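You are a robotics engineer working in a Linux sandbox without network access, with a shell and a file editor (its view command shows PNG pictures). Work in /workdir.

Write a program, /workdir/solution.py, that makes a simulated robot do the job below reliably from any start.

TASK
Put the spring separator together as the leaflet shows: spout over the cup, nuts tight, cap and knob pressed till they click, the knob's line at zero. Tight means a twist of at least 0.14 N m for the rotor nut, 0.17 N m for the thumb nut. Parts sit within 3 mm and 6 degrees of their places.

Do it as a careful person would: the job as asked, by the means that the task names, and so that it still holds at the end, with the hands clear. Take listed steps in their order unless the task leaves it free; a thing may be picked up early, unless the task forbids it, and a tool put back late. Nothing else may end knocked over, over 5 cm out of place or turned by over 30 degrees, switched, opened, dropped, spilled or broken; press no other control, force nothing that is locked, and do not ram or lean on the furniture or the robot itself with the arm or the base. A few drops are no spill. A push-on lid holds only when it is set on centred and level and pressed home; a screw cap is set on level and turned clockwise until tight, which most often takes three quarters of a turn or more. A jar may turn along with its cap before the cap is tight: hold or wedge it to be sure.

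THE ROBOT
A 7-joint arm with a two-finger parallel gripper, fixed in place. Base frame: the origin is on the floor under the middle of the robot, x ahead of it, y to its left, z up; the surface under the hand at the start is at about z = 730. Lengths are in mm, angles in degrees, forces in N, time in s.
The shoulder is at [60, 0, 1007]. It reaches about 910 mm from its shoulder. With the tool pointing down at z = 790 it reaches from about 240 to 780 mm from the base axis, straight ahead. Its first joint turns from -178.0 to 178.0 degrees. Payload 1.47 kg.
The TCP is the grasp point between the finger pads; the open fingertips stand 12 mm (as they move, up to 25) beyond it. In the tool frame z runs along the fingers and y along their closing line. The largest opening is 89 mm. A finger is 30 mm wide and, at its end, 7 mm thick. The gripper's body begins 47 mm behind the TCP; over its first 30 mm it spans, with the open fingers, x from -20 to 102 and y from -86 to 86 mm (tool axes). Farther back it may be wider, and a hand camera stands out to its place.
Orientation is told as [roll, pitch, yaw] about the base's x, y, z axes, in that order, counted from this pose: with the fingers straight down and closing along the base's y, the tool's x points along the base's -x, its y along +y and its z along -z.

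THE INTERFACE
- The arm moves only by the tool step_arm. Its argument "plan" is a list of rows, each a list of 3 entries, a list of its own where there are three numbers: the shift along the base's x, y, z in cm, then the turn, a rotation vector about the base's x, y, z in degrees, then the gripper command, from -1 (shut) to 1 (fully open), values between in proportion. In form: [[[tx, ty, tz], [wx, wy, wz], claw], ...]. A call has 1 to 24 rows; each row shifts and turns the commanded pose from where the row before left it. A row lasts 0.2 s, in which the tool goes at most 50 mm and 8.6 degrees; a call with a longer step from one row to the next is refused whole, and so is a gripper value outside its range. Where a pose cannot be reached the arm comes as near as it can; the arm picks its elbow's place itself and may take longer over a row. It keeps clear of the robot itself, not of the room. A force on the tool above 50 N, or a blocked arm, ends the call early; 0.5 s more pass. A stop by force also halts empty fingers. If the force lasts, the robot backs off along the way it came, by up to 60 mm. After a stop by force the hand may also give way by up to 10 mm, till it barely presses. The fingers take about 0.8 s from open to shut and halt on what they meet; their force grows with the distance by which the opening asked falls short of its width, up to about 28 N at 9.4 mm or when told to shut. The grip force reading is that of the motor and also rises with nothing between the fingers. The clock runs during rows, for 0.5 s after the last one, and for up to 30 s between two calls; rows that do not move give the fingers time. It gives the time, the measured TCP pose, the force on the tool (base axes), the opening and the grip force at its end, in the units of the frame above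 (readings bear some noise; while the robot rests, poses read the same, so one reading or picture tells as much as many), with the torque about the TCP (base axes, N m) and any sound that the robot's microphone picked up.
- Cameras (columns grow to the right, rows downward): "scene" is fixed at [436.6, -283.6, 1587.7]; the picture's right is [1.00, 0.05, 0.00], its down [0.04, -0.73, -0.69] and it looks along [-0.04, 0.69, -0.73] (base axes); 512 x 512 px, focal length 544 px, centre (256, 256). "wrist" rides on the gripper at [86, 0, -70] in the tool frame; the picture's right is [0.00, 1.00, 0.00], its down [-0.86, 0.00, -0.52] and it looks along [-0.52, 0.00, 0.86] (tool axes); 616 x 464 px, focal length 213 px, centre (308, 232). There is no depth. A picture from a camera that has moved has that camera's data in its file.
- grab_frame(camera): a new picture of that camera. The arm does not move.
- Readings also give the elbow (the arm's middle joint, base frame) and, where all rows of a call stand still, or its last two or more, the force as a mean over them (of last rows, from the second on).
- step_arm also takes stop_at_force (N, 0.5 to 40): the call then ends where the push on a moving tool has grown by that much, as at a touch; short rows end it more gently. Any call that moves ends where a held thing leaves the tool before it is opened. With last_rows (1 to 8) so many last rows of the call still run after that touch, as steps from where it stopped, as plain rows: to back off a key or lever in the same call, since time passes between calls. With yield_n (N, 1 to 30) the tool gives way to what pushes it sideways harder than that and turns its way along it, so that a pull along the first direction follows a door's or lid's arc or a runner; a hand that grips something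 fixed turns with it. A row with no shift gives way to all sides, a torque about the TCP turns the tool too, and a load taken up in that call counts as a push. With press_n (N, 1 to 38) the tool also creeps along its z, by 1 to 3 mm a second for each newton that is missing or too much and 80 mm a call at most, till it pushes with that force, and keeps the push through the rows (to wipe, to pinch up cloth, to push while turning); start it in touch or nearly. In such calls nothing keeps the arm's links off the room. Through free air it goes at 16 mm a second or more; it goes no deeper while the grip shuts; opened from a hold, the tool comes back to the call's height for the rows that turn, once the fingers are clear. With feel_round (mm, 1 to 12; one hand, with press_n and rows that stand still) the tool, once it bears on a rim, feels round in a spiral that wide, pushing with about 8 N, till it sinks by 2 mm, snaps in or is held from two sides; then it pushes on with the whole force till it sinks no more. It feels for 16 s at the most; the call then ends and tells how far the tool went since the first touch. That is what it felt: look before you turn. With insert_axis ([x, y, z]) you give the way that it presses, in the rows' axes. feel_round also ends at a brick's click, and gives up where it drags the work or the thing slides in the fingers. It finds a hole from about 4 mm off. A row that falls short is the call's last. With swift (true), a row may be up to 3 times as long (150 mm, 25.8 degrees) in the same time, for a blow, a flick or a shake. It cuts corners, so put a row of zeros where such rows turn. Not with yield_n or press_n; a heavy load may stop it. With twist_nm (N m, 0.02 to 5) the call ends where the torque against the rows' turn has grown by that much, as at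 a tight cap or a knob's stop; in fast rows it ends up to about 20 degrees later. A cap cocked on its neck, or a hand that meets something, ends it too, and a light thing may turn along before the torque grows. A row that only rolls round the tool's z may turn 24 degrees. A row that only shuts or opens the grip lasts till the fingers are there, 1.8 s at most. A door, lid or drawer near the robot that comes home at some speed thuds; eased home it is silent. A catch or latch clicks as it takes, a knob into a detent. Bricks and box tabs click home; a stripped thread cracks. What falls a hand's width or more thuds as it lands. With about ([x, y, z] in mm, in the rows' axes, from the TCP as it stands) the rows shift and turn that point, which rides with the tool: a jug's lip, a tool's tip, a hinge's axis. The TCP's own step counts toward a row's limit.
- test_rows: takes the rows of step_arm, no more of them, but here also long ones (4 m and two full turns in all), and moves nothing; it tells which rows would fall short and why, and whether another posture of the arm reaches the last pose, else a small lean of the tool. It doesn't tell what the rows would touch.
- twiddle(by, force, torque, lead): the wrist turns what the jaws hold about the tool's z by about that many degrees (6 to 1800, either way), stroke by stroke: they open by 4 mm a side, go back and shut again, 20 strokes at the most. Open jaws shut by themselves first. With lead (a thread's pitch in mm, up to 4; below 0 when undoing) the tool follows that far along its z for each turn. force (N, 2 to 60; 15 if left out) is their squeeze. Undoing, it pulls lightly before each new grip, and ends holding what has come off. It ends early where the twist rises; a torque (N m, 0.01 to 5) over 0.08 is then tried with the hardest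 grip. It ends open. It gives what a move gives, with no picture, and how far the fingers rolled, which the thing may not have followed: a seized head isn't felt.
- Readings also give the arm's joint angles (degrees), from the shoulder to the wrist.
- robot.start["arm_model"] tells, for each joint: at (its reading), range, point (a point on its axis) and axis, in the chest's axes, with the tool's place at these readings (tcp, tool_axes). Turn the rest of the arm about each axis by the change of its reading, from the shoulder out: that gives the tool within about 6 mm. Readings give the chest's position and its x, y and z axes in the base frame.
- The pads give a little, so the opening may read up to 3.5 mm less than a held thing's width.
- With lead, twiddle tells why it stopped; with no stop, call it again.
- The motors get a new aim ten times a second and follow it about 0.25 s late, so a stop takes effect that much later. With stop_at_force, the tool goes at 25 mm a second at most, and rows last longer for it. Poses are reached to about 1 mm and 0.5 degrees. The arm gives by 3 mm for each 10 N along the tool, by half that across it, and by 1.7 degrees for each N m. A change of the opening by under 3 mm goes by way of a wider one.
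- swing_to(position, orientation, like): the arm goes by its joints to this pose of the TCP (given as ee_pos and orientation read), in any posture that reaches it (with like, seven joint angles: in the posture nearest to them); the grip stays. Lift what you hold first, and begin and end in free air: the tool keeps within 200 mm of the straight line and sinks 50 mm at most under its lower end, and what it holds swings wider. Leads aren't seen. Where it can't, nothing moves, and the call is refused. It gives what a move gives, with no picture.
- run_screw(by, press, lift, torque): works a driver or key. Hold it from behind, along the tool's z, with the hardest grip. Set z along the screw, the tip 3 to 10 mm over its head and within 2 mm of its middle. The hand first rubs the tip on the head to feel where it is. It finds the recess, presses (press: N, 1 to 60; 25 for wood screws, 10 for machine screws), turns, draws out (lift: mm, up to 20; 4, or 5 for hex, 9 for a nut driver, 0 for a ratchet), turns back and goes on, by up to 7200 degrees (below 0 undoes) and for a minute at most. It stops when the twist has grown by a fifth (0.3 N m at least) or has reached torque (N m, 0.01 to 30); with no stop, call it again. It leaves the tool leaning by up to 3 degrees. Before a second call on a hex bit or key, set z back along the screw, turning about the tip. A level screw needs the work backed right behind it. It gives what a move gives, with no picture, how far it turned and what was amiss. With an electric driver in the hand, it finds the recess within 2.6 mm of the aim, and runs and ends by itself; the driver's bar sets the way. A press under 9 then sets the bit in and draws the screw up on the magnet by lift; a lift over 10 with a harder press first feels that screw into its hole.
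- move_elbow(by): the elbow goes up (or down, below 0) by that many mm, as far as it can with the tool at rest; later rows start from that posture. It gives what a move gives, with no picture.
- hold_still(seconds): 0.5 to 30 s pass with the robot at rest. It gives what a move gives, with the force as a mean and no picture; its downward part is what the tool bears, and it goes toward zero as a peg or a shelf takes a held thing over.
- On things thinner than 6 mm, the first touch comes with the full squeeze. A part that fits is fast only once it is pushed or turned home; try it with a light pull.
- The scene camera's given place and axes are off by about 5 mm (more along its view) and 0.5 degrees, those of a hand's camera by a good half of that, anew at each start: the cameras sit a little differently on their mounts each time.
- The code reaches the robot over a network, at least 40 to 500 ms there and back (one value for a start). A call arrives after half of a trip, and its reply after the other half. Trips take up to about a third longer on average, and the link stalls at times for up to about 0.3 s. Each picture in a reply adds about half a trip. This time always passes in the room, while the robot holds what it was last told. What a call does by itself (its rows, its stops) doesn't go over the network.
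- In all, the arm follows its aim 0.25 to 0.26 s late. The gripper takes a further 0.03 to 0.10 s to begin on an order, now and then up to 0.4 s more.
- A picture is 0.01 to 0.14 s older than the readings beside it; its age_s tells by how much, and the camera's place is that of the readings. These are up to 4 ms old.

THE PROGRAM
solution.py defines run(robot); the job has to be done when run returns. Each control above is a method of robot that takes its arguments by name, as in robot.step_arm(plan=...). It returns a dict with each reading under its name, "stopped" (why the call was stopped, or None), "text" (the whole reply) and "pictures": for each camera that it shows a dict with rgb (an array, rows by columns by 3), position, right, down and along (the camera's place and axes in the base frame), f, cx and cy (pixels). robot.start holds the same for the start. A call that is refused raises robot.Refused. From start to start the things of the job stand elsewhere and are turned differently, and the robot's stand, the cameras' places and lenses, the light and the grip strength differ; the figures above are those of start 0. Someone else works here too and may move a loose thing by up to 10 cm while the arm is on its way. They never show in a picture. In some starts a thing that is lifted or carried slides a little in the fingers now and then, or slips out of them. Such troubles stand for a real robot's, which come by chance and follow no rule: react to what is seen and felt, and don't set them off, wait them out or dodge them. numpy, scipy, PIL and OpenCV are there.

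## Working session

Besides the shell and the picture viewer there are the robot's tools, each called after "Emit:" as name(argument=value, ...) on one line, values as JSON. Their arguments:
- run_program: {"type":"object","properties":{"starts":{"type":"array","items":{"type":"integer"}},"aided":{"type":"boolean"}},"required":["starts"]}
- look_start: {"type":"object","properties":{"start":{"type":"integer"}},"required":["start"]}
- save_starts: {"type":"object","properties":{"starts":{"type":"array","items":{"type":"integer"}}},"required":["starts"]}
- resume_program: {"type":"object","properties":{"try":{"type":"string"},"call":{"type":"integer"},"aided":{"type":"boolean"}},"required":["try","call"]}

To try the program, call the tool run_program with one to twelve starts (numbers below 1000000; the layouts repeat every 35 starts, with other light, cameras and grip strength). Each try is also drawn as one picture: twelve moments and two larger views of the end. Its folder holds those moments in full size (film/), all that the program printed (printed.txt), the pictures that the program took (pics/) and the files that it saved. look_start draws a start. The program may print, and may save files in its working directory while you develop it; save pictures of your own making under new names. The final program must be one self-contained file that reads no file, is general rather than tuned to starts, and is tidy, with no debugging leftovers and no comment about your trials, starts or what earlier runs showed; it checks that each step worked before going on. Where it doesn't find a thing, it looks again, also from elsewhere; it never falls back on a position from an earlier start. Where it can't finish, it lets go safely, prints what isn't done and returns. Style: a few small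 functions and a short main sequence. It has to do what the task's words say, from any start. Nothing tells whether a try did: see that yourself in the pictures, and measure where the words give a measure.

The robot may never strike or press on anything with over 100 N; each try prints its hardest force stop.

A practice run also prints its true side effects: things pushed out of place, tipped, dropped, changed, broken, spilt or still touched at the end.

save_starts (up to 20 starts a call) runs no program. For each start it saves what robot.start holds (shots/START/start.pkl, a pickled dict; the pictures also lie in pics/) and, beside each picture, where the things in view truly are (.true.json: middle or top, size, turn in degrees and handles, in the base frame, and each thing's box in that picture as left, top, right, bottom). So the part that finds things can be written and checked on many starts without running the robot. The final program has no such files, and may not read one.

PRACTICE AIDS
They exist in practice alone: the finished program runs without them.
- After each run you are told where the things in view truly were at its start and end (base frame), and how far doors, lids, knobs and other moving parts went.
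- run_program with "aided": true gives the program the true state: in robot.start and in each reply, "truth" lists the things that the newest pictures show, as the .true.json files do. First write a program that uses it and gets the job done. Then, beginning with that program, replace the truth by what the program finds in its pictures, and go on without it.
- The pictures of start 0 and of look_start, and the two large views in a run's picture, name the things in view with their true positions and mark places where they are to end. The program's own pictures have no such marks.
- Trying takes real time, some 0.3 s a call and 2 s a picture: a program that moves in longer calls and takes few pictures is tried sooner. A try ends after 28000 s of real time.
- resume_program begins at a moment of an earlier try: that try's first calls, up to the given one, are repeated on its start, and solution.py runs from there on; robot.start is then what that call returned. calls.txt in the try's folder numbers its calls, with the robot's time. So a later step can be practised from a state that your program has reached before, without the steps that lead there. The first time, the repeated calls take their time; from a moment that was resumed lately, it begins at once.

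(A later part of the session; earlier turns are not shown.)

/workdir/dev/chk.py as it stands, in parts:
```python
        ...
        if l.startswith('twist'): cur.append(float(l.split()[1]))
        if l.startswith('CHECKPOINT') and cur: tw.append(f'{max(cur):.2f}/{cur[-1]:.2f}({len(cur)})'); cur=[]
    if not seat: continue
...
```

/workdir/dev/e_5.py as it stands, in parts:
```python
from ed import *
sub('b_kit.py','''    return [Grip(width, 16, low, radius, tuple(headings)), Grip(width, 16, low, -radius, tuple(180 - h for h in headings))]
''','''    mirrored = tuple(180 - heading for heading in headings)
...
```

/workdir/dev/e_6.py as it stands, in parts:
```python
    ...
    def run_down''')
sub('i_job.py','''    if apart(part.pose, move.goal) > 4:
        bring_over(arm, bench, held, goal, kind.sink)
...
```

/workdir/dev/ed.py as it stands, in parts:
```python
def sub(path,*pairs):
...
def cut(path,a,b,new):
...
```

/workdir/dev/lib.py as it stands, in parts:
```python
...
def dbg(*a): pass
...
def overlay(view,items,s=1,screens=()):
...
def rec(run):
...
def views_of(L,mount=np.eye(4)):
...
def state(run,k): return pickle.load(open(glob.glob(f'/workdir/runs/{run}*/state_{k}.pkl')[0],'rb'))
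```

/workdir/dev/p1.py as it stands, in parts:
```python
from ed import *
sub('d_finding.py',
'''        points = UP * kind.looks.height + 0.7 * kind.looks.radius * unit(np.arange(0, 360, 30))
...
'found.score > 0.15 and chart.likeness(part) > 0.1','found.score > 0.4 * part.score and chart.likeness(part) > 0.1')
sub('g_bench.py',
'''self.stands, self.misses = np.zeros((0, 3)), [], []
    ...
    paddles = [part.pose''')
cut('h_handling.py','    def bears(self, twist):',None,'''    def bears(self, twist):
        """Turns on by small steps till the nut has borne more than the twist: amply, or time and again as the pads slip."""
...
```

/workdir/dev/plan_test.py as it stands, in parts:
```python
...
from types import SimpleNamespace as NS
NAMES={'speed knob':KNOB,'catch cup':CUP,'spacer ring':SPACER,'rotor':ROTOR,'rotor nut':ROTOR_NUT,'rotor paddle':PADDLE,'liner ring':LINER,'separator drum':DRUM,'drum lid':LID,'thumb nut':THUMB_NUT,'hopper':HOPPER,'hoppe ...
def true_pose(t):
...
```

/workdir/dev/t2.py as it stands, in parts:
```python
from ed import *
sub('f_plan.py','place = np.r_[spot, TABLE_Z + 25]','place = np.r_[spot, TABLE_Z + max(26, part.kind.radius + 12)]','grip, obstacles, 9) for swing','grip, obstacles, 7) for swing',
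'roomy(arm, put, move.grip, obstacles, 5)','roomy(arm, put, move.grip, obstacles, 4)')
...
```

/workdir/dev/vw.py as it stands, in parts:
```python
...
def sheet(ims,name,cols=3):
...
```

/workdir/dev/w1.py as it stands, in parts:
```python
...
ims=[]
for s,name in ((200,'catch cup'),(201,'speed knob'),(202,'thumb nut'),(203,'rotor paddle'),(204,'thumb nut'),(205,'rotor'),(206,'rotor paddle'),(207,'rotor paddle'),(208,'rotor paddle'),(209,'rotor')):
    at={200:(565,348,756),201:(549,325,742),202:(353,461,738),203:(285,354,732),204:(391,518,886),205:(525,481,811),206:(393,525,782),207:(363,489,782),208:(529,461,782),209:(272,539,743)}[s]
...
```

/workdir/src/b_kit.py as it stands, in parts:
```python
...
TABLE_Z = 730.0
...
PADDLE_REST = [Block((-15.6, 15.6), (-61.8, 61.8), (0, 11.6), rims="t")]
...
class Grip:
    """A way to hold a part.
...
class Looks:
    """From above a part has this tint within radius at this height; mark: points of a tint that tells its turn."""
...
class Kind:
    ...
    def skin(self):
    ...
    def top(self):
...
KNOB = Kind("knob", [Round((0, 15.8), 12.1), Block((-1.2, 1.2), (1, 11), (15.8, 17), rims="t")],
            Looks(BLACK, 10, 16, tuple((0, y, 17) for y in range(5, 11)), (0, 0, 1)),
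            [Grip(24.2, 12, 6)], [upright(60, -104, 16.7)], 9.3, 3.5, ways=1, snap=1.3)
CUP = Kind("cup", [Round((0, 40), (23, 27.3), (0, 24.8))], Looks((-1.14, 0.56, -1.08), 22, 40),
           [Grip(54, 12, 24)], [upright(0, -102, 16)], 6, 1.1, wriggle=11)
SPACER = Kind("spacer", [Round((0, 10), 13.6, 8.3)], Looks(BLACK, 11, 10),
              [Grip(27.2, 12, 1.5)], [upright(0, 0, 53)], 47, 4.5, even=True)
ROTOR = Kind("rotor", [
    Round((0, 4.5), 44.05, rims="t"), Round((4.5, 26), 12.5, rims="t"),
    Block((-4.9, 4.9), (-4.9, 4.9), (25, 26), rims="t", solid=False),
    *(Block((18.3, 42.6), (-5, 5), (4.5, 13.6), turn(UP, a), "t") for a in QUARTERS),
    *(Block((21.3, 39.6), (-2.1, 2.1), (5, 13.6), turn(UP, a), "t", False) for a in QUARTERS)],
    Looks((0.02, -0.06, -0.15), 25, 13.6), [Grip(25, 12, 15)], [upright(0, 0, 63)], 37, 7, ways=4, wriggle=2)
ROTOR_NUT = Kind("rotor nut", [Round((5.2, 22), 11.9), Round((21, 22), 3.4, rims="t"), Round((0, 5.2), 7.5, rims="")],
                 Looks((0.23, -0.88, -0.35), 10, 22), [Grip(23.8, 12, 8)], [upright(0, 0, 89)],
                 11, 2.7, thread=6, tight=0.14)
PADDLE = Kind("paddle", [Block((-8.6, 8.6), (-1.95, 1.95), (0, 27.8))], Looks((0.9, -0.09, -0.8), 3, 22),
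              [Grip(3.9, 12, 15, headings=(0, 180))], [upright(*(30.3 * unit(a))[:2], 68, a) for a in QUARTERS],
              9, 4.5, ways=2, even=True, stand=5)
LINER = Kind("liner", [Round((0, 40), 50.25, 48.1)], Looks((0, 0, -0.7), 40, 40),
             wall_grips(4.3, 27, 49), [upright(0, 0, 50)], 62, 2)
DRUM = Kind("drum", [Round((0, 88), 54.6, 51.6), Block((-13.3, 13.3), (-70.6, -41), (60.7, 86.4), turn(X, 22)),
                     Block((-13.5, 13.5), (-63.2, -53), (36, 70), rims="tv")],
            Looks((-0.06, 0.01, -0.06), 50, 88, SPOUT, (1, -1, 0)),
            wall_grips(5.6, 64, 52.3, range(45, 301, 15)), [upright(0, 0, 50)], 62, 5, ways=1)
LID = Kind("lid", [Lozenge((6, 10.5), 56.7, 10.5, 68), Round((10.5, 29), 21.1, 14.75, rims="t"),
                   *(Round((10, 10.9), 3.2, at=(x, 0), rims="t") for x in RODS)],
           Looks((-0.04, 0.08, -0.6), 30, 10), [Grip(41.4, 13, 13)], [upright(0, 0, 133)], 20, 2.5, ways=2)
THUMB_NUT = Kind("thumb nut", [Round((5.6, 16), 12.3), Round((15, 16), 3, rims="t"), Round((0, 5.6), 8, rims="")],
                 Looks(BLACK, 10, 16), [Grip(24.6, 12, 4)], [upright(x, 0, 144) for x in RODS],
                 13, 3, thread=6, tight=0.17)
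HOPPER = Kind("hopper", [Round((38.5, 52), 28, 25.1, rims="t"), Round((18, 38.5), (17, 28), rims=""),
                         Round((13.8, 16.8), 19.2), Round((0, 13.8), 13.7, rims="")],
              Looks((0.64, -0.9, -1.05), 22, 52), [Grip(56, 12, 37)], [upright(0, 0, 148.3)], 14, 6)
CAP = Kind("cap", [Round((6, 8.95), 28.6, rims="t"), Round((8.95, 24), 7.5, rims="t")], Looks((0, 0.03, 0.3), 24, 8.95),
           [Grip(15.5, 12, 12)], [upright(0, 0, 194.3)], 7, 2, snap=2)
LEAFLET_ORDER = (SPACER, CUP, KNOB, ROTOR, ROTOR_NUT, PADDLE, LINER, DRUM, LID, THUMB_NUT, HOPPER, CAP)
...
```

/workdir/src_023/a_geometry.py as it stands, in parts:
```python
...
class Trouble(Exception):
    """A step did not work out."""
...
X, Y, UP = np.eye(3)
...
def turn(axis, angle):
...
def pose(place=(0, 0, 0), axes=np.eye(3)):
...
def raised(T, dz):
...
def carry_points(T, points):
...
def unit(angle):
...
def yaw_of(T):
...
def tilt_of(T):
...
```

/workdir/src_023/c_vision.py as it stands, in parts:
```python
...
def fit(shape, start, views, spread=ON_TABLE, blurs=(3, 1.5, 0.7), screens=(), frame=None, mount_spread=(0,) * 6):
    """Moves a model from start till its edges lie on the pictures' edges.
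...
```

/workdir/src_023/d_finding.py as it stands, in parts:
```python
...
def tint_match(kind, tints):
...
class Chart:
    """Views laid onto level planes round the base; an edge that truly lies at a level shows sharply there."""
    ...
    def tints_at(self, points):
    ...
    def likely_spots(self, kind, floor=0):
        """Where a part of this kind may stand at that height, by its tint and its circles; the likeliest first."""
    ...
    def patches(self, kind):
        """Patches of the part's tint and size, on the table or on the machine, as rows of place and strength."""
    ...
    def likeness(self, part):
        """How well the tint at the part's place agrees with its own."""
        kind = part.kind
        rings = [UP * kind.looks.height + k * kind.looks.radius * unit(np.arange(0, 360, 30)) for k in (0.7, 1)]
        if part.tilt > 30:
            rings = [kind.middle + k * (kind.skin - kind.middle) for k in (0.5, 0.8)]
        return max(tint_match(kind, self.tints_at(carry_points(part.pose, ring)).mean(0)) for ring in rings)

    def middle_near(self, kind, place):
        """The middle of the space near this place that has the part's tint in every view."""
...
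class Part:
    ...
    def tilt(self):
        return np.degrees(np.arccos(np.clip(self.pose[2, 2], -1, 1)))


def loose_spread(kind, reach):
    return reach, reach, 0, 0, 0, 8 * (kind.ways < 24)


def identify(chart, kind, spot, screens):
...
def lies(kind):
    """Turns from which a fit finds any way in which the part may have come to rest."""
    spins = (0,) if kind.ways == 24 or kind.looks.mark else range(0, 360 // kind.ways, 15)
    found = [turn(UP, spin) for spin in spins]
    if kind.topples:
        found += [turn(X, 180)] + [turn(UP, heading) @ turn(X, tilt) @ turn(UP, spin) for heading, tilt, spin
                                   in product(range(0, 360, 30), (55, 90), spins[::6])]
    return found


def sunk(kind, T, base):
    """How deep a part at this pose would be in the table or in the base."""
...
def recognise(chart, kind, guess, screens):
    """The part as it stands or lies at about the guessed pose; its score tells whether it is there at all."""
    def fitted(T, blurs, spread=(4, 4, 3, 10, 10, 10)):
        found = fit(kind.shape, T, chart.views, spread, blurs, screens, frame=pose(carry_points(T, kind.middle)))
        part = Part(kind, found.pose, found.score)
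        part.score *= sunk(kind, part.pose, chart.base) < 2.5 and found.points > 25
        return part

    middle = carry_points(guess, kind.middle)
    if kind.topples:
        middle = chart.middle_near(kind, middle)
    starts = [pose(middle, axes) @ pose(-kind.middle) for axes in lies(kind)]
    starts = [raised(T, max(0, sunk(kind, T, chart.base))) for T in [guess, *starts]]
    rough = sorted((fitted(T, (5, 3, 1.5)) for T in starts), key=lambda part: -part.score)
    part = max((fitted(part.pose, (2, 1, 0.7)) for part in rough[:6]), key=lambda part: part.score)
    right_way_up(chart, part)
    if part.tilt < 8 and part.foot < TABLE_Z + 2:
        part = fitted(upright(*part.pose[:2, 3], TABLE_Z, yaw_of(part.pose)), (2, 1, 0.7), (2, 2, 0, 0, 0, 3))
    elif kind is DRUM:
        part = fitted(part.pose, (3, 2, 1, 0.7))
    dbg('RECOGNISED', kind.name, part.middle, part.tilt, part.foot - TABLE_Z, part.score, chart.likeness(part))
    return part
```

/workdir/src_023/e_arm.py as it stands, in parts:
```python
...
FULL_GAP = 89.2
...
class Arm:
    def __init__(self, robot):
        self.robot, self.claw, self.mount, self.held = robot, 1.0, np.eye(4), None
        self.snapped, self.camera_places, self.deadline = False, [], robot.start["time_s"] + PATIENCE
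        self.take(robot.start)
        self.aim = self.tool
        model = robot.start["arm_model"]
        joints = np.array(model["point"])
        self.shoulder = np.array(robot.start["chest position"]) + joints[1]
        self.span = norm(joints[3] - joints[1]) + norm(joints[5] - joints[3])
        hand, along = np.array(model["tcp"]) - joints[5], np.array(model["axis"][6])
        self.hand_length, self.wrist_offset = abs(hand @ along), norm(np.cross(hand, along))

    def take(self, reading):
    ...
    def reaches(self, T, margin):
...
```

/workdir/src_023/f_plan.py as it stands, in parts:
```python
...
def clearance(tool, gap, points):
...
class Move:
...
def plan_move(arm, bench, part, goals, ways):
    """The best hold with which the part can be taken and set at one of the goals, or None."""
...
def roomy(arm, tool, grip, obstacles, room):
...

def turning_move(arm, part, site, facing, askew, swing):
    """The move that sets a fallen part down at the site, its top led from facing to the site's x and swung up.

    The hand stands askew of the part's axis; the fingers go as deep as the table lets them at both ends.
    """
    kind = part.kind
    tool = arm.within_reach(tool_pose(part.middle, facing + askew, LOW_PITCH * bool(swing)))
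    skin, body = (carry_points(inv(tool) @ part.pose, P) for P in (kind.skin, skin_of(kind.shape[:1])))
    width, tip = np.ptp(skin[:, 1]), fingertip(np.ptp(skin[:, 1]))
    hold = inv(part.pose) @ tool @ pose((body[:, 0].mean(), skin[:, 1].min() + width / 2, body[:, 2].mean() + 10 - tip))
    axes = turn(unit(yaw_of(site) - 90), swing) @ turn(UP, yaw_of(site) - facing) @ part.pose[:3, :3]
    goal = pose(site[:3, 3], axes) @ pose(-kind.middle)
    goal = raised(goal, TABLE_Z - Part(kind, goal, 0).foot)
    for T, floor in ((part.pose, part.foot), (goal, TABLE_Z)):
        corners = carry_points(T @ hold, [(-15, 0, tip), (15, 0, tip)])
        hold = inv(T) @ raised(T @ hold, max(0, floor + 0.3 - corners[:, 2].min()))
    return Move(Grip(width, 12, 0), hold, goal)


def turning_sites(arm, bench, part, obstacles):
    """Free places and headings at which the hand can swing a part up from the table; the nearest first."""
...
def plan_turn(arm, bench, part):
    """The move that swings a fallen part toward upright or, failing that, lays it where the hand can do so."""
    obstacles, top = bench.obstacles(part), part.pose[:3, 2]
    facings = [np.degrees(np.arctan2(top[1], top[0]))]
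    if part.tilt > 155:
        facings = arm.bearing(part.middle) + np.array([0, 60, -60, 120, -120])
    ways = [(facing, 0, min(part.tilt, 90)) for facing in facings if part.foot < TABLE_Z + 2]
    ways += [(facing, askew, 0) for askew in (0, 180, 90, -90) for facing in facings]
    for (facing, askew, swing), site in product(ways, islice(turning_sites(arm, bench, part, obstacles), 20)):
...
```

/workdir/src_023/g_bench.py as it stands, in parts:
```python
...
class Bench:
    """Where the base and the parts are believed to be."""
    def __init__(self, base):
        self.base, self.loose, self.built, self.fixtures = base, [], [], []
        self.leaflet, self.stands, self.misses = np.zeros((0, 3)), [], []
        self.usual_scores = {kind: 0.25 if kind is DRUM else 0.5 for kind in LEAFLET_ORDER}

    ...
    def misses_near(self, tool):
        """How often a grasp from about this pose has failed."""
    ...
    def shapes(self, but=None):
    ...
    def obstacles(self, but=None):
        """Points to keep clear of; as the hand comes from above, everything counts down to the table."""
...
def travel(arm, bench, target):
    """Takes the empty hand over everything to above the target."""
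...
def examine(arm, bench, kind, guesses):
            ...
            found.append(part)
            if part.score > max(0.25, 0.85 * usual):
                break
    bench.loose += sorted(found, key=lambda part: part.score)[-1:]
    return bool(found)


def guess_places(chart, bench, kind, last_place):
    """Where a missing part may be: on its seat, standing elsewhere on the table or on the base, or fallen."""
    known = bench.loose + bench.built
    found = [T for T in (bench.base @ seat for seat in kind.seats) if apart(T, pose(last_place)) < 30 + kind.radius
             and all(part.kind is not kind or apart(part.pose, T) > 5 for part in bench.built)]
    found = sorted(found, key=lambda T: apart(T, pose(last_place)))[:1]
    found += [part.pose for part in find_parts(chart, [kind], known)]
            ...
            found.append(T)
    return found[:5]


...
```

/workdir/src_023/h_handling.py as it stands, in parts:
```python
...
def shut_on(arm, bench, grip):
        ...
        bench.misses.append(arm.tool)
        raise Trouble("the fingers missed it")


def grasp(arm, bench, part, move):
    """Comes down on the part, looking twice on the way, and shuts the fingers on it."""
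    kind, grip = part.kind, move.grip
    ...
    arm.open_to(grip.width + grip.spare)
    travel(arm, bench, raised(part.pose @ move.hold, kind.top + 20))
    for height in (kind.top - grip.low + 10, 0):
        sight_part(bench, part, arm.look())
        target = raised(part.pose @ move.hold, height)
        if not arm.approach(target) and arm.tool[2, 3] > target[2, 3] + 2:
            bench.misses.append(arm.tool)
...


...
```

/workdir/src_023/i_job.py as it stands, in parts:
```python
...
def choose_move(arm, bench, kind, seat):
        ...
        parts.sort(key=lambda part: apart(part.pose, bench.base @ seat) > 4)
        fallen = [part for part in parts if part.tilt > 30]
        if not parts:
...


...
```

View /workdir/v/a.png

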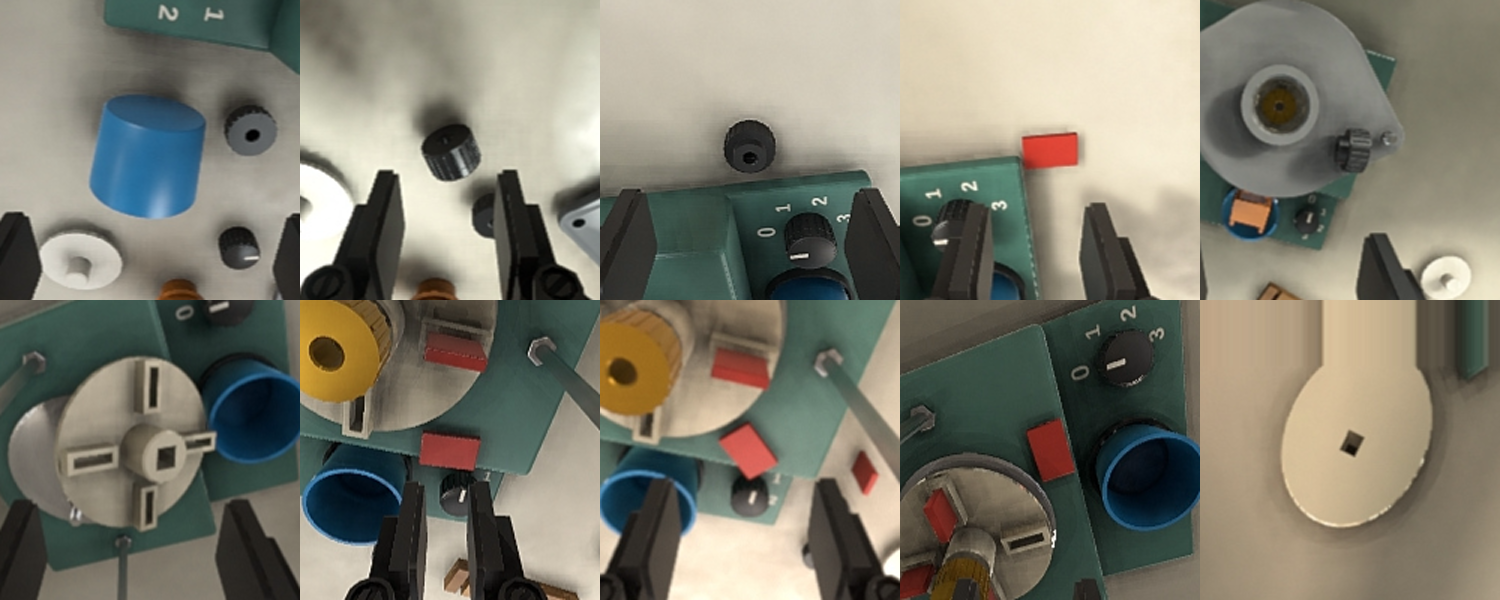

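```bash
cd /workdir; cat >> dev/lib.py <<'E'
import re as _re
NAMES={'speed knob':KNOB,'catch cup':CUP,'spacer ring':SPACER,'rotor':ROTOR,'rotor nut':ROTOR_NUT,'rotor paddle':PADDLE,'liner ring':LINER,'separator drum':DRUM,'drum lid':LID,'thumb nut':THUMB_NUT,'hopper':HOPPER,'hopper cap':CAP}
BY={k.name.replace(' ','_'):k for k in LEAFLET_ORDER}
class Case:
    def __init__(s,run):
        s.run=run; s.L=rec(run); s.log=open(glob.glob(f'/workdir/runs/{run}*/dbg.txt')[0]).read().split('\n')
        s.cps=[(int(l.split()[3]),int(l.split()[1])) for l in s.log if l.startswith('CHECKPOINT')]
        s.V=views_of(s.L,state(run,s.cps[0][1])['mount'])
        s.ex=[(int(l.split()[2]),BY[l.split()[1]],np.array(json.loads(l[l.index('['):])).reshape(4,4)) for l in s.log if l.startswith('EXAMINE')]
    def at(s,n):
        st=state(s.run,[k for m,k in s.cps if m<=n][-1]); r=[e for e in s.L if 'ee_pos' in e and e['n']<=n][-1]
        class R: start={**r,'arm_model':st['model']}
        arm=Arm(R); bench=Bench(st['base']); un=lambda L:[Part(LEAFLET_ORDER[k],T,d) for k,T,d in L]
        bench.built=un(st['built']); bench.leaflet,bench.stands=st['leaflet'],st['stands']; bench.fixtures=[(PADDLE_REST,T) for T in st['fix']]
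        bench.usual_scores.update({p.kind:p.score for p in un(state(s.run,s.cps[0][1])['loose'])})
        tr=[t for v in s.V if n-40<v.n<=n for t in (v.truth or [])]
        bench.loose=[p for p in un(st['loose']) if any(NAMES.get(t['name']) is p.kind and norm(np.array(t['centre'][:2])-p.pose[:2,3])<(26 if p.kind is DRUM else 6) for t in tr)]
        return arm,bench
    def examined(s,i):
        n,kind,guess=s.ex[i]; arm,bench=s.at(n); chart=Chart([v for v in s.V if v.n<=n][-3:],bench.base)
        return arm,bench,chart,recognise(chart,kind,guess,bench.shapes())
E
for s in 202 203 204 205 206 207 208; do echo "== $s"; awk '/^DROP /{buf=""} {buf=buf"\n"$0} END{print buf}' runs/024_start$s/dbg.txt | grep "^EXAM\|^RECOG\|TRUTH-lie\|^TROUBLE\|^PLAN" | awk '$1=="EXAMINE"{print $1,$2,$3,$7,$11,$15; next} {print}' | head -14 | sed 's/, /,/g; s/RECOGNISED/REC/; s/EXAMINE/EX/' | tr '\n' '|' | cut -c1-1100; echo; done; grep -A22 "PLAN turn knob 89.45" runs/024_start201/dbg.txt | head -18 | cut -c1-170
```

```text
== 202
TROUBLE it has slipped out|EX thumb_nut 725 353.21,460.53,730.0,|REC thumb nut [345.8,466.15,744.21] 103.68 0.38 0.35 0.86|   TRUTH-lie [7.2,-5.15,-6.21] tilt 180 104 yaw 130.0 -83|EX thumb_nut 741 252.62,497.58,736.0,|REC thumb nut [253.71,484.09,757.26] 89.67 14.98 0.22 0.4|   TRUTH-lie [99.29,-23.09,-19.26] tilt 180 90 yaw 130.0 -99|EX thumb_nut 756 234.57,517.71,736.0,|REC thumb nut [243.17,517.34,752.4] 9.13 13.24 0.44 0.0|   TRUTH-lie [109.83,-56.34,-14.4] tilt 180 9 yaw 130.0 1|EX thumb_nut 772 503.13,343.04,736.0,|REC thumb nut [524.75,368.16,765.59] 53.96 24.26 0.16 0.29|   TRUTH-lie [-82.75,18.84,-27.59] tilt 0 54 yaw -64.0 -42|EX thumb_nut 788 554.66,698.42,748.0,|

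== 203
TROUBLE it has slipped out|EX paddle 330 285.55,365.0,735.0,|REC paddle [284.39,354.29,731.46] 90.38 -0.65 0.72 1.0|   TRUTH-lie [0.61,-0.29,0.54] tilt 90 90 yaw -47.0 -47|TROUBLE it lies where the hand cannot turn it over|EX paddle 362 287.28,366.69,735.0,|REC paddle [284.36,354.46,731.83] 90.02 -0.17 0.7 1.0|   TRUTH-lie [0.64,-0.46,0.17] tilt 90 90 yaw -47.0 133|TROUBLE it lies where the hand cannot turn it over|EX paddle 394 285.88,365.68,735.0,|REC paddle [284.38,354.45,731.48] 90.23 -0.62 0.7 1.0|   TRUTH-lie [0.62,-0.45,0.52] tilt 90 90 yaw -47.0 -47|TROUBLE it lies where the hand cannot turn it over|EX paddle 426 284.96,365.06,735.0,|

== 204
TROUBLE it has slipped out|EX thumb_nut 679 143.36,344.18,730.0,|REC thumb nut [122.69,327.8,754.03] 57.58 12.38 0.26 0.98|   TRUTH-lie [295.31,90.2,-16.03] tilt 0 58 yaw -66.0 31|EX thumb_nut 695 663.65,619.63,736.0,|REC thumb nut [646.0,638.24,764.48] 61.66 22.54 0.34 0.17|   TRUTH-lie [-255.0,-120.24,121.52] tilt 90 62 yaw 55.0 151|EX thumb_nut 710 556.46,739.43,736.0,|REC thumb nut [566.73,741.33,772.55] 56.91 30.94 0.29 0.31|   TRUTH-lie [-175.73,-223.33,113.45] tilt 90 57 yaw 55.0 159|EX thumb_nut 727 411.36,297.07,726.0,|REC thumb nut [410.0,297.27,740.63] 52.85 -0.62 0.12 0.43|   TRUTH-lie [8.0,120.73,-2.63] tilt 0 53 yaw -66.0 -169|EX thumb_nut 743 445.03,876.21,748.0,|

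== 205
TROUBLE it has slipped out|EX rotor 132 544.63,523.53,793.0,|REC rotor [543.83,528.19,794.71] 5.81 47.31 0.15 0.96|   TRUTH-lie [-18.83,-47.19,16.29] tilt 34 6 yaw -65.0 16|EX rotor 151 781.5,596.14,730.0,|REC rotor [779.19,602.18,743.0] 0.0 0.0 0.13 0.75|   TRUTH-lie [-254.19,-121.18,68.0] tilt 34 0 yaw -65.0 88|EX rotor 195 544.63,523.53,793.0,|REC rotor [549.98,529.3,800.91] 15.52 46.6 0.17 0.95|   TRUTH-lie [-24.98,-48.3,10.09] tilt 34 16 yaw -65.0 1|EX rotor 211 591.98,772.71,730.0,|REC rotor [590.62,773.24,747.07] 18.95 -9.53 0.0 0.99|   TRUTH-lie [-65.62,-292.24,63.93] tilt 34 19 yaw -65.0 48|EX rotor 228 533.34,488.87,778.2,|

== 206
TROUBLE it has slipped out|EX paddle 451 381.46,572.56,798.0,|REC paddle [407.09,593.46,802.79] 3.78 58.61 0.7 0.0|   TRUTH-lie [17.91,-20.46,9.21] tilt 0 4 yaw -44.0 -1|EX paddle 470 402.18,889.66,735.0,|REC paddle [403.43,897.73,760.38] 62.34 20.55 0.5 0.0|   TRUTH-lie [20.57,-281.73,51.62] tilt 0 62 yaw 46.0 3|EX paddle 488 395.84,548.74,866.1,|REC paddle [409.8,536.46,896.93] 89.38 158.0 0.41 0.0|   TRUTH-lie [15.2,36.54,-84.93] tilt 0 89 yaw -44.0 174|EX paddle 505 390.57,524.34,774.1,|REC paddle [392.42,525.05,782.44] 90.32 50.24 0.61 0.85|   TRUTH-lie [0.58,-0.05,-0.44] tilt 90 90 yaw 50.0 50|PLAN turn paddle 90.32 90.32 0.0 0.0 -8.08 65.0 27.82 [437.16,419.69,732.28]|

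== 207
TROUBLE it has slipped out|EX paddle 644 345.3,537.19,798.0,|REC paddle [367.03,559.35,796.9] 84.32 56.88 0.39 0.0|   TRUTH-lie [20.97,20.65,15.1] tilt 0 84 yaw 45.0 -80|EX paddle 661 362.83,514.42,866.1,|REC paddle [382.93,492.24,892.72] 6.64 148.44 0.32 0.0|   TRUTH-lie [5.07,44.76,-80.72] tilt 0 7 yaw -45.0 48|EX paddle 677 361.77,492.15,774.1,|REC paddle [362.18,488.98,783.51] 89.94 50.28 0.47 0.93|   TRUTH-lie [0.82,0.02,-1.51] tilt 90 90 yaw -178.0 1|TROUBLE it lies where the hand cannot turn it over|EX paddle 709 361.77,492.15,774.1,|REC paddle [362.11,488.93,783.01] 90.0 50.87 0.45 0.94|   TRUTH-lie [0.89,0.07,-1.01] tilt 90 90 yaw -178.0 2|

== 208
TROUBLE it has slipped out|EX paddle 382 522.15,501.95,798.0,|REC paddle [527.95,461.01,782.63] 91.19 49.93 0.61 0.97|   TRUTH-lie [1.05,-0.01,-0.63] tilt 90 91 yaw 47.0 -133|TROUBLE it lies where the hand cannot turn it over|EX paddle 416 522.15,501.95,798.0,|REC paddle [527.91,460.97,782.62] 90.11 49.98 0.59 0.96|   TRUTH-lie [1.09,0.03,-0.62] tilt 90 90 yaw 47.0 -133|TROUBLE it lies where the hand cannot turn it over|EX paddle 450 522.15,501.95,798.0,|REC paddle [527.93,461.27,782.52] 90.2 49.82 0.61 0.96|   TRUTH-lie [1.07,-0.27,-0.52] tilt 90 90 yaw 47.0 -133|TROUBLE it lies where the hand cannot turn it over|EX paddle 484 522.15,501.95,798.0,|

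PLAN turn knob 89.45 89.45 0.0 0.0 -50.78 -50.04 24.17 [541.85, 327.41, 742.06]
   #585 1  t1530.2 p[549.3, 324.6, 799.4] y104 F[-0.23, -0.32, 0.0] M[0.01, -0.01, -0.02] g36.2/0.1 j3=-16 
   #586 move_elbow {'by': 100} t1531.3 p[549.3, 324.6, 799.4] y104 F[1.2, -0.4, -0.5] M[-0.03, 0.02, -0.02] g36.2/0.0 j3=-16 out of reach, approached as far as the arm ca
   #587 18  t1535.7 p[548.9, 324.8, 928.7] y163 F[-0.02, -0.12, -0.12] M[-0.01, 0.0, 0.0] g36.2/0.1 j3=-11 
   #588 24 {'stop_at_force': 5} t1541.4 p[548.9, 325.2, 807.9] y163 F[0.0, -0.5, 0.1] M[0.04, -0.01, 0.0] g36.2/0.1 j3=-9 
   #589 10 {'stop_at_force': 5} t1544.2 p[548.2, 325.3, 769.3] y163 F[-0.3, -0.05, -0.26] M[0.03, 0.02, -0.01] g36.2/0.0 j3=-8 
   #590 15 {'stop_at_force': 3.5} t1548.1 p[548.8, 325.5, 754.5] y163 F[-0.11, -0.02, 0.66] M[0.02, 0.01, 0.02] g36.2/0.1 j3=-8 
   #591 3  t1549.5 p[549.0, 325.5, 755.5] y163 F[-0.37, 0.22, -0.22] M[-0.01, 0.0, 0.04] g36.2/0.1 j3=-8 
   #592 1  t1551.0 p[549.0, 325.5, 755.5] y163 F[0.25, -0.15, -0.37] M[0.0, -0.03, -0.01] g24.1/27.4 j3=-8 
gap 24.1 24.17
   #593 5 {'stop_at_force': 10} t1552.8 p[548.7, 325.4, 767.6] y163 F[-0.47, 0.13, -0.18] M[0.01, 0.01, 0.01] g24.1/27.9 j3=-8 
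   #594 15  t1556.7 p[549.6, 324.6, 775.4] y163 F[0.04, -0.23, 0.35] M[0.01, 0.0, 0.02] g24.1/27.6 j3=-8 
   #595 23 {'stop_at_force': 3.5} t1561.4 p[549.7, 325.8, 755.3] y163 F[0.8, -0.2, 1.0] M[0.0, 0.03, 0.0] g24.1/26.9 j3=-8 stopped in row 19: FORCE
   #596 1  t1562.7 p[549.7, 325.7, 755.3] y163 F[0.36, 0.04, 0.02] M[0.0, -0.06, 0.01] g35.9/0.1 j3=-8 
   #597 9 {'stop_at_force': 5} t1565.3 p[549.6, 325.6, 790.1] y163 F[0.09, -0.05, -0.2] M[-0.02, 0.02, -0.03] g35.9/0.0 j3=-8 
   #598 24  t1571.0 p[549.6, 325.6, 929.1] y-63 F[0.0, -1.0, -0.8] M[0.04, 0.0, 0.02] g35.9/0.1 j3=12 
   #599 6  t1573.0 p[550.2, 324.6, 928.5] y-37 F[0.09, -0.51, -0.06] M[-0.02, -0.01, 0.02] g35.9/0.1 j3=16 
   #600 8  t1575.5 p[550.4, 324.5, 824.9] y-36 F[0.12, -0.2, -0.26] M[-0.01, 0.02, 0.0] g35.9/0.1 j3=13 
```

```bash
cd /workdir; cat > dev/w2.py <<'E'
import glob,re,json,numpy as np,collections
R=collections.defaultdict(lambda:([],[]))
for d in sorted(glob.glob('/workdir/runs/024_start*')+glob.glob('/workdir/runs/018_start*')):
    try: L=open(d+'/dbg.txt').read().split('\n')
    except Exception: continue
    for a,b in zip(L,L[1:]):
        m=re.match(r'RECOGNISED (.*) (\[.*\]) (\S+) (\S+) (\S+) (\S+)',a); t=re.match(r'\s+TRUTH-lie (\[.*\]) tilt (\d+) (\d+)',b)
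        if m and t:
            ok=np.linalg.norm(json.loads(t[1]))<4
            R[m[1]][0 if ok else 1].append((round(float(m[5]),2),round(float(m[6]),2)))
for k,(g,b) in R.items():
    print(k,len(g),len(b),'\n  true low score',sorted(set(g))[:5],'low like',sorted(set(g),key=lambda x:x[1])[:4],'\n  false',sorted(set(x for x in b if x[1]>.02),reverse=True)[:7])
E
dev/py w2.py
cat > dev/w3.py <<'E'
from lib import *
c=Case('024_start201'); i=[k for k,e in enumerate(c.ex) if e[0]==584][0]
arm,bench,chart,part=c.examined(i); print(part.middle,part.tilt,[(p.kind.name,p.pose[:2,3].round()) for p in bench.loose if norm(p.middle-part.middle)<130])
ob=bench.obstacles(part); top=part.pose[:3,2]; facing=np.degrees(np.arctan2(top[1],top[0]))
for site in islice(turning_sites(arm,bench,part,ob),6):
    m=turning_move(arm,part,site,facing,0,90); take,put=part.pose@m.hold,m.goal@m.hold
    print(site[:2,3],round(yaw_of(site)),round(facing),take[:3,3].round(),put[:3,3].round(),[round(clearance(T,m.grip.width+12,ob),1) for T in (take,put)],arm.reaches(take,0),arm.reaches(put,0))
E
dev/py w3.py; grep -A14 "PLAN turn paddle 90.32 90.32 0.0 0.0 -8.08" runs/024_start206/dbg.txt | cut -c1-190 | head -11
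```

```text
paddle 42 15 
  true low score [(0.45, 0.78), (0.45, 0.94), (0.46, 0.74), (0.46, 0.94), (0.47, 0.93)] low like [(0.59, 0.58), (0.6, 0.64), (0.52, 0.72), (0.46, 0.74)] 
  false [(0.51, 0.03), (0.5, 0.03), (0.49, 0.03)]
knob 33 13 
  true low score [(0.37, 0.91), (0.39, 0.87), (0.47, 0.96), (0.49, 0.92), (0.53, 0.98)] low like [(0.6, 0.46), (0.62, 0.85), (0.63, 0.86), (0.64, 0.86)] 
  false [(0.37, 0.86), (0.31, 0.67), (0.28, 0.72), (0.25, 0.89), (0.25, 0.63), (0.25, 0.23), (0.24, 0.39)]
rotor nut 4 1 
  true low score [(0.48, 0.75), (0.49, 0.86), (0.54, 0.61), (0.62, 0.95)] low like [(0.54, 0.61), (0.48, 0.75), (0.49, 0.86), (0.62, 0.95)] 
  false [(0.25, 0.41)]
lid 3 2 
  true low score [(0.56, 0.79), (0.63, 0.97), (0.63, 0.98)] low like [(0.56, 0.79), (0.63, 0.97), (0.63, 0.98)] 
  false [(0.16, 0.93), (0.0, 0.46)]
thumb nut 7 65 
  true low score [(0.53, 0.97), (0.54, 0.99), (0.57, 0.75), (0.62, 0.95), (0.65, 0.98)] low like [(0.57, 0.75), (0.62, 0.95), (0.53, 0.97), (0.65, 0.98)] 
  false [(0.57, 0.97), (0.45, 0.67), (0.44, 0.68), (0.44, 0.67), (0.37, 0.96), (0.37, 0.6), (0.36, 0.95)]
hopper 4 2 
  true low score [(0.39, 0.3), (0.4, 0.45), (0.51, 0.51), (0.65, 0.99)] low like [(0.39, 0.3), (0.4, 0.45), (0.51, 0.51), (0.65, 0.99)] 
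  false [(0.35, 0.72)]
drum 0 2 
  true low score [] low like [] 
  false [(0.0, 0.96)]
cup 13 9 
  true low score [(0.45, 0.62), (0.53, 0.07), (0.53, 0.08), (0.53, 0.09), (0.54, 0.07)] low like [(0.53, 0.07), (0.54, 0.07), (0.54, 0.08), (0.53, 0.08)] 
  false []
rotor 4 46 
  true low score [(0.7, 1.0), (0.71, 0.93), (0.73, 0.94), (0.74, 0.88)] low like [(0.74, 0.88), (0.71, 0.93), (0.73, 0.94), (0.7, 1.0)] 
  false [(0.2, 0.92), (0.19, 1.0), (0.19, 0.65), (0.18, 0.95), (0.18, 0.67), (0.17, 1.0), (0.17, 0.96)]
liner 1 1 
  true low score [(0.52, 0.99)] low like [(0.52, 0.99)] 
  false [(0.15, 0.95)]
spacer 0 4 
  true low score [] low like [] 
  false [(0.25, 0.49), (0.21, 0.47), (0.14, 0.07), (0.0, 0.13)]
[549.41888713 324.6566192  741.93614943] 89.60552935620795 [('cap', array([529., 236.])), ('thumb nut', array([600., 323.]))]
[550. 325.] -16 -17 [566. 320. 759.] [534. 330. 756.] [np.float64(9.1), np.float64(6.7)] True True
[525. 325.] -15 -17 [566. 320. 759.] [509. 329. 756.] [np.float64(9.1), np.float64(10.1)] True True
[550. 300.] 6 -17 [566. 320. 759.] [533. 298. 756.] [np.float64(9.1), np.float64(1.5)] True True
[550. 300.] 81 -17 [566. 320. 759.] [547. 283. 756.] [np.float64(9.1), np.float64(8.7)] True True
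[525. 350.] 12 -17 [566. 320. 759.] [508. 346. 756.] [np.float64(9.1), np.float64(15.8)] True True
[500. 350.] 13 -17 [566. 320. 759.] [483. 346. 756.] [np.float64(9.1), np.float64(9.2)] True True
PLAN turn paddle 90.32 90.32 0.0 0.0 -8.08 65.0 27.82 [437.16, 419.69, 732.28]
   #506 1  t1041.5 p[390.8, 523.7, 862.7] y128 F[0.25, 0.13, -0.14] M[-0.01, 0.01, 0.0] g40.0/0.1 j3=-34 
   #507 move_elbow {'by': 100} t1042.5 p[390.7, 523.6, 862.8] y128 F[-0.8, 0.2, -0.3] M[0.04, -0.03, -0.02] g40.0/0.0 j3=-29 out of reach, approached as far as the arm can: row 1
   #508 24  t1047.8 p[392.3, 522.9, 929.5] y-139 F[-0.1, 0.1, -0.2] M[0.03, -0.04, 0.02] g40.0/0.1 j3=-12 
   #509 4  t1049.2 p[392.8, 523.8, 929.8] y-131 F[0.24, 0.02, -0.15] M[0.0, 0.01, -0.01] g40.0/0.1 j3=-10 
   #510 24 {'stop_at_force': 5} t1054.6 p[392.9, 522.6, 818.3] y-130 F[0.3, 0.5, -0.2] M[0.01, -0.01, -0.01] g40.0/0.1 j3=-10 
   #511 1 {'stop_at_force': 5} t1055.3 p[392.9, 522.6, 818.4] y-130 F[-0.04, 0.22, -0.21] M[0.02, -0.02, 0.03] g40.0/0.0 j3=-10 
   #512 15 {'stop_at_force': 3.5} t1058.7 p[392.8, 524.6, 806.9] y-130 F[0.1, -0.2, 0.5] M[0.0, 0.01, 0.05] g40.0/0.0 j3=-10 stopped in row 14: FORCE
   #513 3  t1060.0 p[393.1, 524.8, 807.1] y-130 F[-0.14, -0.15, -0.04] M[0.0, 0.0, 0.03] g40.0/0.1 j3=-10 
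   #514 1  t1061.4 p[393.6, 524.7, 808.2] y-130 F[0.05, -0.38, 2.16] M[-0.03, -0.04, -0.07] g0.1/21.2 j3=-10 
gap 0.1 27.82
```

```bash
cd /workdir; cat dev/ed.py; cat > dev/w4.py <<'E'
from lib import *
import time
c=Case('024_start204'); n=663
ex=[e for e in c.ex if e[0]>=679][0]; arm,bench=c.at(ex[0])
V=[v for v in c.V if v.n<ex[0]][-8:-2]; print([v.n for v in V])
chart=Chart(V,bench.base); p=chart.patches(THUMB_NUT); last=carry_points(bench.base,(-13,-1,240))
p=p[np.argsort(norm(p[:,:2]-last[:2],axis=1)/400-np.log(p[:,3]))]
for r in p[:40]: print(carry_points(inv(bench.base),r[:3]).round().astype(int).tolist(),round(r[3],2),end='; ')
print(len(p))
E
dev/py w4.py
```

```text
def sub(path,*pairs):
    p='/workdir/src/'+path; s=open(p).read()
    for a,b in zip(pairs[::2],pairs[1::2]):
        assert a in s,(path,a); s=s.replace(a,b)
    open(p,'w').write(s)
def cut(path,a,b,new):
    p='/workdir/src/'+path; s=open(p).read(); i=s.index(a); j=s.index(b,i) if b else len(s)
    open(p,'w').write(s[:i]+new+s[j:])
[652, 654, 656, 658, 661, 663]
[167, 252, 14] 0.18; [171, 260, 4] 0.18; [159, 242, 26] 0.17; [36, -66, 150] 0.09; [6, 262, 14] 0.09; [216, -154, 4] 0.08; [-169, 280, 26] 0.08; [-6, 254, 26] 0.06; [-96, 280, 26] 0.07; 9
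```

```bash
cd /workdir; cat > dev/e_7.py <<'E'
from ed import *
sub('d_finding.py',
'''        if part.tilt > 30:
            rings = [kind.middle + k * (kind.skin - kind.middle) for k in (0.5, 0.8)]
        return max(tint_match(kind, self.tints_at(carry_points(part.pose, ring)).mean(0)) for ring in rings)
''','''        if part.fallen:
            rings = [kind.middle + k * (kind.skin - kind.middle) for k in (0.5, 0.8)]
        best = max(tint_match(kind, self.tints_at(carry_points(part.pose, ring)).mean(0)) for ring in rings)
        return best ** 0.5 if part.fallen and kind is CUP else best
''',
'''        return np.degrees(np.arccos(np.clip(self.pose[2, 2], -1, 1)))

''','''        return np.degrees(np.arccos(np.clip(self.pose[2, 2], -1, 1)))

    @property
    def fallen(self):
        return self.tilt > (30 if self.kind.topples else 50)

''',
'''                                   in product(range(0, 360, 30), (55, 90), spins[::6])]
    return found
''','''                                   in product(range(0, 360, 30), (55, 90), spins[::6])]
    else:
        found += [turn(unit(heading), 25) @ turn(UP, spin) for heading, spin in product(range(0, 360, 60), spins[::2])]
    return found
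''',
'''    middle = carry_points(guess, kind.middle)
    if kind.topples:
        middle = chart.middle_near(kind, middle)
    starts = [pose(middle, axes) @ pose(-kind.middle) for axes in lies(kind)]
    starts = [raised(T, max(0, sunk(kind, T, chart.base))) for T in [guess, *starts]]
''','''    middles = [carry_points(guess, kind.middle)]
    if kind.topples:
        middles.append(chart.middle_near(kind, middles[0]))
    starts = [pose(middle, axes) @ pose(-kind.middle) for middle, axes in product(middles, lies(kind))]
    starts = [raised(T, max(0, sunk(kind, T, chart.base))) for T in [guess, *starts]]
''')
sub('i_job.py','part for part in parts if part.tilt > 30]','part for part in parts if part.fallen]')
sub('f_plan.py',
'def turning_move(arm, part, site, facing, askew, swing):','def turning_move(arm, part, site, facing, askew, slide, swing):',
'''    The hand stands askew of the part's axis; the fingers go as deep as the table lets them at both ends.
''','''    The hand stands askew of the part's axis and by slide off its middle; the fingers go as deep as they can.
''',
'''    hold = inv(part.pose) @ tool @ pose((body[:, 0].mean(), skin[:, 1].min() + width / 2, body[:, 2].mean() + 10 - tip))
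''','''    place = body[:, 0].mean() + slide, skin[:, 1].min() + width / 2, body[:, 2].mean() + 10 - tip
    hold = inv(part.pose) @ tool @ pose(place)
''',
'return Move(Grip(width, 12, 0), hold, goal)','return Move(Grip(width, 9, 0), hold, goal)')
cut('f_plan.py','    ways = [(facing, 0, min(part.tilt, 90))',None,'''    ways = [(facing, 0, 0, min(part.tilt, 90)) for facing in facings if part.foot < TABLE_Z + 2]
    ways += product(facings, (0, 180, 90, -90), (0, 5, -5, 9, -9), [0])
    sites, best = list(islice(turning_sites(arm, bench, part, obstacles), 20)), (-np.inf, None)
    for facing, askew, slide, swing in ways:
        for site in sites:
            move = turning_move(arm, part, site, facing, askew, slide, swing)
            take, gap = part.pose @ move.hold, move.grip.width + move.grip.spare
            room = clearance(take, gap, obstacles[obstacles[:, 2] > part.foot + 1])
            value = min(room, 5) + 5 * bool(swing) - abs(slide) / 6 - 3 * bench.misses_near(take)
            if gap > FULL_GAP or room < (1 if swing else -1.5) or value <= best[0] or not arm.reaches(take, 0):
                break
            if roomy(arm, move.goal @ move.hold, move.grip, obstacles, 4):
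                best = value, move
                break
    if best[1] is None:
        raise Trouble("it lies where the hand cannot turn it over")
    return best[1]


''')
sub('g_bench.py',
'self.leaflet, self.stands, self.misses = np.zeros((0, 3)), [], []','self.leaflet, self.stands, self.misses, self.blanks = np.zeros((0, 3)), [], [], []',
'''            if part.score > max(0.25, 0.85 * usual):
                break
''','''            if part.score > max(0.25, 0.85 * usual):
                break
        else:
            bench.blanks.append(guess)
''',
'''    """Where a missing part may be: on its seat, standing elsewhere on the table or on the base, or fallen."""
''','''    """Where a missing part may be: on its seat, standing elsewhere on the table or on the base, or fallen.

    Places that have been examined in vain come last.
    """
''',
'    return found[:5]\n','    return sorted(found, key=lambda T: sum(norm((T - blank)[:3, 3]) < 22 for blank in bench.blanks))[:5]\n')
sub('h_handling.py','''        raise Trouble("the fingers missed it")


def grasp''','''        raise Trouble("the fingers missed it")
    bench.misses, bench.blanks = [], []


def grasp''',
'target = raised(part.pose @ move.hold, height)\n','target = part.pose @ raised(move.hold, height)\n',
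'travel(arm, bench, raised(part.pose @ move.hold, kind.top + 20))','travel(arm, bench, part.pose @ raised(move.hold, kind.top + 20))')
E
dev/py e_7.py; cat > dev/w5.py <<'E'
from lib import *
import time
for run,n in (('200',108),('201',584),('202',725),('203',330),('206',505),('207',677),('208',382),('205',228)):
    c=Case('024_start'+run); i=[k for k,e in enumerate(c.ex) if e[0]==n][0]; t=time.time()
    arm,bench,chart,part=c.examined(i); t1=time.time()
    print(run,part.kind.name,part.middle.round(1),round(part.tilt),round(part.foot-730,1),round(part.score,2),round(chart.likeness(part),2),'%.1fs'%(t1-t),end=' ')
    try:
        if part.fallen:
            m=plan_turn(arm,bench,part); take=part.pose@m.hold; ob=bench.obstacles(part)
            print('w',round(m.grip.width,1),'slide',carry_points(inv(take),part.middle).round(1),'pitch',round(tilt_of(take)),'room',round(clearance(take,m.grip.width+9,ob[ob[:,2]>part.foot+1]),1),'%.1fs'%(time.time()-t1))
        else: print(plan_move(arm,bench,part,[bench.base@part.kind.seats[0]],part.kind.ways) is not None)
    except Trouble as e: print(e)
E
dev/py w5.py
```

```text
200 cup [564.7 347.8 755.8] 86 0.2 0.55 0.32 2.5s w 43.8 slide [ 0.  -0.2 13.1] pitch 0 room 18.4 0.2s
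201 knob [549.4 324.7 741.9] 90 -0.1 0.64 0.86 2.9s w 24.2 slide [-5.7 -0.  23.7] pitch 32 room 8.9 0.6s
202 thumb nut [353.3 460.8 738.5] 180 0.4 0.67 0.82 2.4s w 24.6 slide [ 0.   0.  16.7] pitch 0 room 0.9 1.4s
203 paddle [284.4 354.3 731.5] 90 -0.7 0.72 1.0 4.8s w 17.2 slide [ 5.  -0.  22.8] pitch 0 room 5.6 0.4s
206 paddle [392.4 525.1 782.4] 90 50.2 0.61 0.85 4.1s w 27.8 slide [ 5.   0.  22.4] pitch 0 room 2.7 0.9s
207 paddle [362.2 489.  783.5] 90 50.1 0.46 0.93 3.5s w 17.6 slide [-9.  -0.  21.6] pitch 0 room 5.8 0.8s
208 paddle [528.  461.  782.5] 92 49.7 0.6 0.97 4.6s w 27.9 slide [ 5.   0.  21.9] pitch 0 room -0.2 0.7s
205 rotor [526.3 482.9 807.3] 26 46.2 0.32 1.0 3.1s True
```

```bash
cd /workdir; cat > dev/w6.py <<'E'
from lib import *
import time
c=Case('024_start200')
for n in (108,182):
    arm,bench,chart,part=c.examined([k for k,e in enumerate(c.ex) if e[0]==n][0]); kind=CUP
    print([chart.tints_at(carry_points(part.pose,kind.middle + k * (kind.skin - kind.middle))).mean(0).round(2) for k in (.5,.8)])
for r in ('204','207'):
    c=Case('024_start'+r)
    for i,e in enumerate(c.ex):
        if e[1] is CUP:
            arm,bench,chart,part=c.examined(i)
            if part.score>.4: print(r,round(part.tilt),[chart.tints_at(carry_points(part.pose,kind.middle + k * (kind.skin - kind.middle))).mean(0).round(2) for k in (.5,.8)])
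c=Case('024_start205'); arm,bench,chart,part=c.examined([k for k,e in enumerate(c.ex) if e[0]==228][0])
T=part.pose
for k in range(4):
    f=fit(ROTOR.shape,T,chart.views,(4,4,3,10,10,10),(3,2,1,.7),bench.shapes(),frame=pose(carry_points(T,ROTOR.middle))); T=f.pose; p=Part(ROTOR,T,0)
    print(p.middle.round(1),round(p.tilt),round(yaw_of(T)),round(f.score,2),sunk(ROTOR,T,bench.base))
sheet([overlay(v,[(ROTOR.shape,part.pose)])[40:400,120:500] for v in chart.views],'a',3)
E
dev/py w6.py
```

```text
[array([-0.79,  0.38, -0.34], dtype=float32), array([-0.76,  0.37, -0.36], dtype=float32)]
[array([-0.8 ,  0.38, -0.27], dtype=float32), array([-0.79,  0.38, -0.3 ], dtype=float32)]
204 0 [array([-0.9 ,  0.49, -1.33], dtype=float32), array([-0.86,  0.44, -0.88], dtype=float32)]
207 0 [array([-0.88,  0.48, -1.4 ], dtype=float32), array([-0.85,  0.41, -0.93], dtype=float32)]
[524.8 480.9 811.4] 33 17 0.58 -4.759568424272437
[524.8 480.9 811.4] 33 17 0.58 -4.760152705275644
[524.8 480.9 811.4] 33 17 0.58 -4.762352334955963
[524.8 480.9 811.4] 33 17 0.58 -4.759955155713598
```

```bash
cd /workdir; cat > dev/e_8.py <<'E'
from ed import *
sub('d_finding.py',
'''        best = max(tint_match(kind, self.tints_at(carry_points(part.pose, ring)).mean(0)) for ring in rings)
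        return best ** 0.5 if part.fallen and kind is CUP else best
''','''        return max(tint_match(kind, self.tints_at(carry_points(part.pose, ring)).mean(0)) for ring in rings)
''',
'''    part = max((fitted(part.pose, (2, 1, 0.7)) for part in rough[:6]), key=lambda part: part.score)
''','''    fine = (fitted(fitted(part.pose, (3, 2, 1)).pose, (2, 1, 0.7)) for part in rough[:6])
    part = max(fine, key=lambda part: part.score)
''')
sub('b_kit.py','Looks((-1.14, 0.56, -1.08), 22, 40)','Looks((-1, 0.49, -0.8), 22, 40)')
E
dev/py e_8.py; dev/py w5.py; cat > dev/w7.py <<'E'
from lib import *
import dataclasses
for d in sorted(glob.glob('/workdir/runs/022_start*')+glob.glob('/workdir/runs/020_start*')):
    run=d.split('/')[-1]
    try: s=state(run,0)
    except Exception: continue
    V=[v for v in views_of([e for e in rec(run) if e['n']<=s['n']],s['mount'])][1:]
    ch=Chart(V,s['base']); old=[T for k,T,_ in s['loose'] if k==1][0]; sp=ch.likely_spots(CUP)
    p=Part(CUP,old,0); print(run[-3:],len(sp),round(norm(sp[0][:2]-old[:2,3]),1),round(ch.likeness(p),2),end=' | ')
E
dev/py w7.py
```

```text
200 cup [564.7 347.8 755.9] 86 0.2 0.55 0.43 2.5s w 43.8 slide [-0.  -0.2 13.1] pitch 0 room 18.4 0.1s
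201 knob [549.4 324.6 741.9] 90 -0.1 0.64 0.86 1.9s w 24.2 slide [-5.7 -0.  23.7] pitch 32 room 8.9 0.5s
202 thumb nut [353.3 460.8 738.6] 179 0.4 0.67 0.83 1.9s w 24.6 slide [ 0.   0.  16.7] pitch 0 room 0.9 1.1s
203 paddle [284.4 354.3 731.5] 90 -0.7 0.72 1.0 4.6s w 17.3 slide [ 5.  -0.  22.8] pitch 0 room 5.5 0.5s
206 paddle [392.4 525.1 782.4] 90 50.2 0.61 0.85 5.1s w 27.8 slide [ 5.  -0.  22.4] pitch 0 room 2.7 1.0s
207 paddle [362.2 489.  783.5] 90 50.2 0.46 0.93 4.5s w 17.6 slide [-9.   0.  21.7] pitch 0 room 5.9 1.1s
208 paddle [520.4 502.5 799. ] 80 58.0 0.67 0.0 4.6s w 7.2 slide [-5.  -0.  14.6] pitch 0 room -0.3 0.8s
205 rotor [524.8 480.9 811.4] 33 46.4 0.58 0.95 3.8s True
t35 1 0.3 0.58 | t36 1 0.5 0.53 | t37 1 1.3 0.81 | t38 1 0.6 0.63 | t39 1 0.9 0.74 | t40 1 1.2 0.75 | t41 1 1.2 0.69 | t42 1 0.2 0.7 | t43 1 1.2 0.89 | t44 1 0.5 0.47 | t46 1 1.3 0.8 | t64 1 1.3 0.55 | 100 1 0.8 0.49 | t68 1 1.2 0.73 | t69 1 0.5 0.72 | t70 1 0.5 0.56 | t71 1 0.4 0.64 | t72 1 0.3 0.62 | t73 1 1.1 0.58 | t74 1 1.1 0.6 | t75 1 0.4 0.92 | t93 1 1.3 0.76 | t95 1 1.7 0.63 | t98 1 1.4 0.52 | 
```

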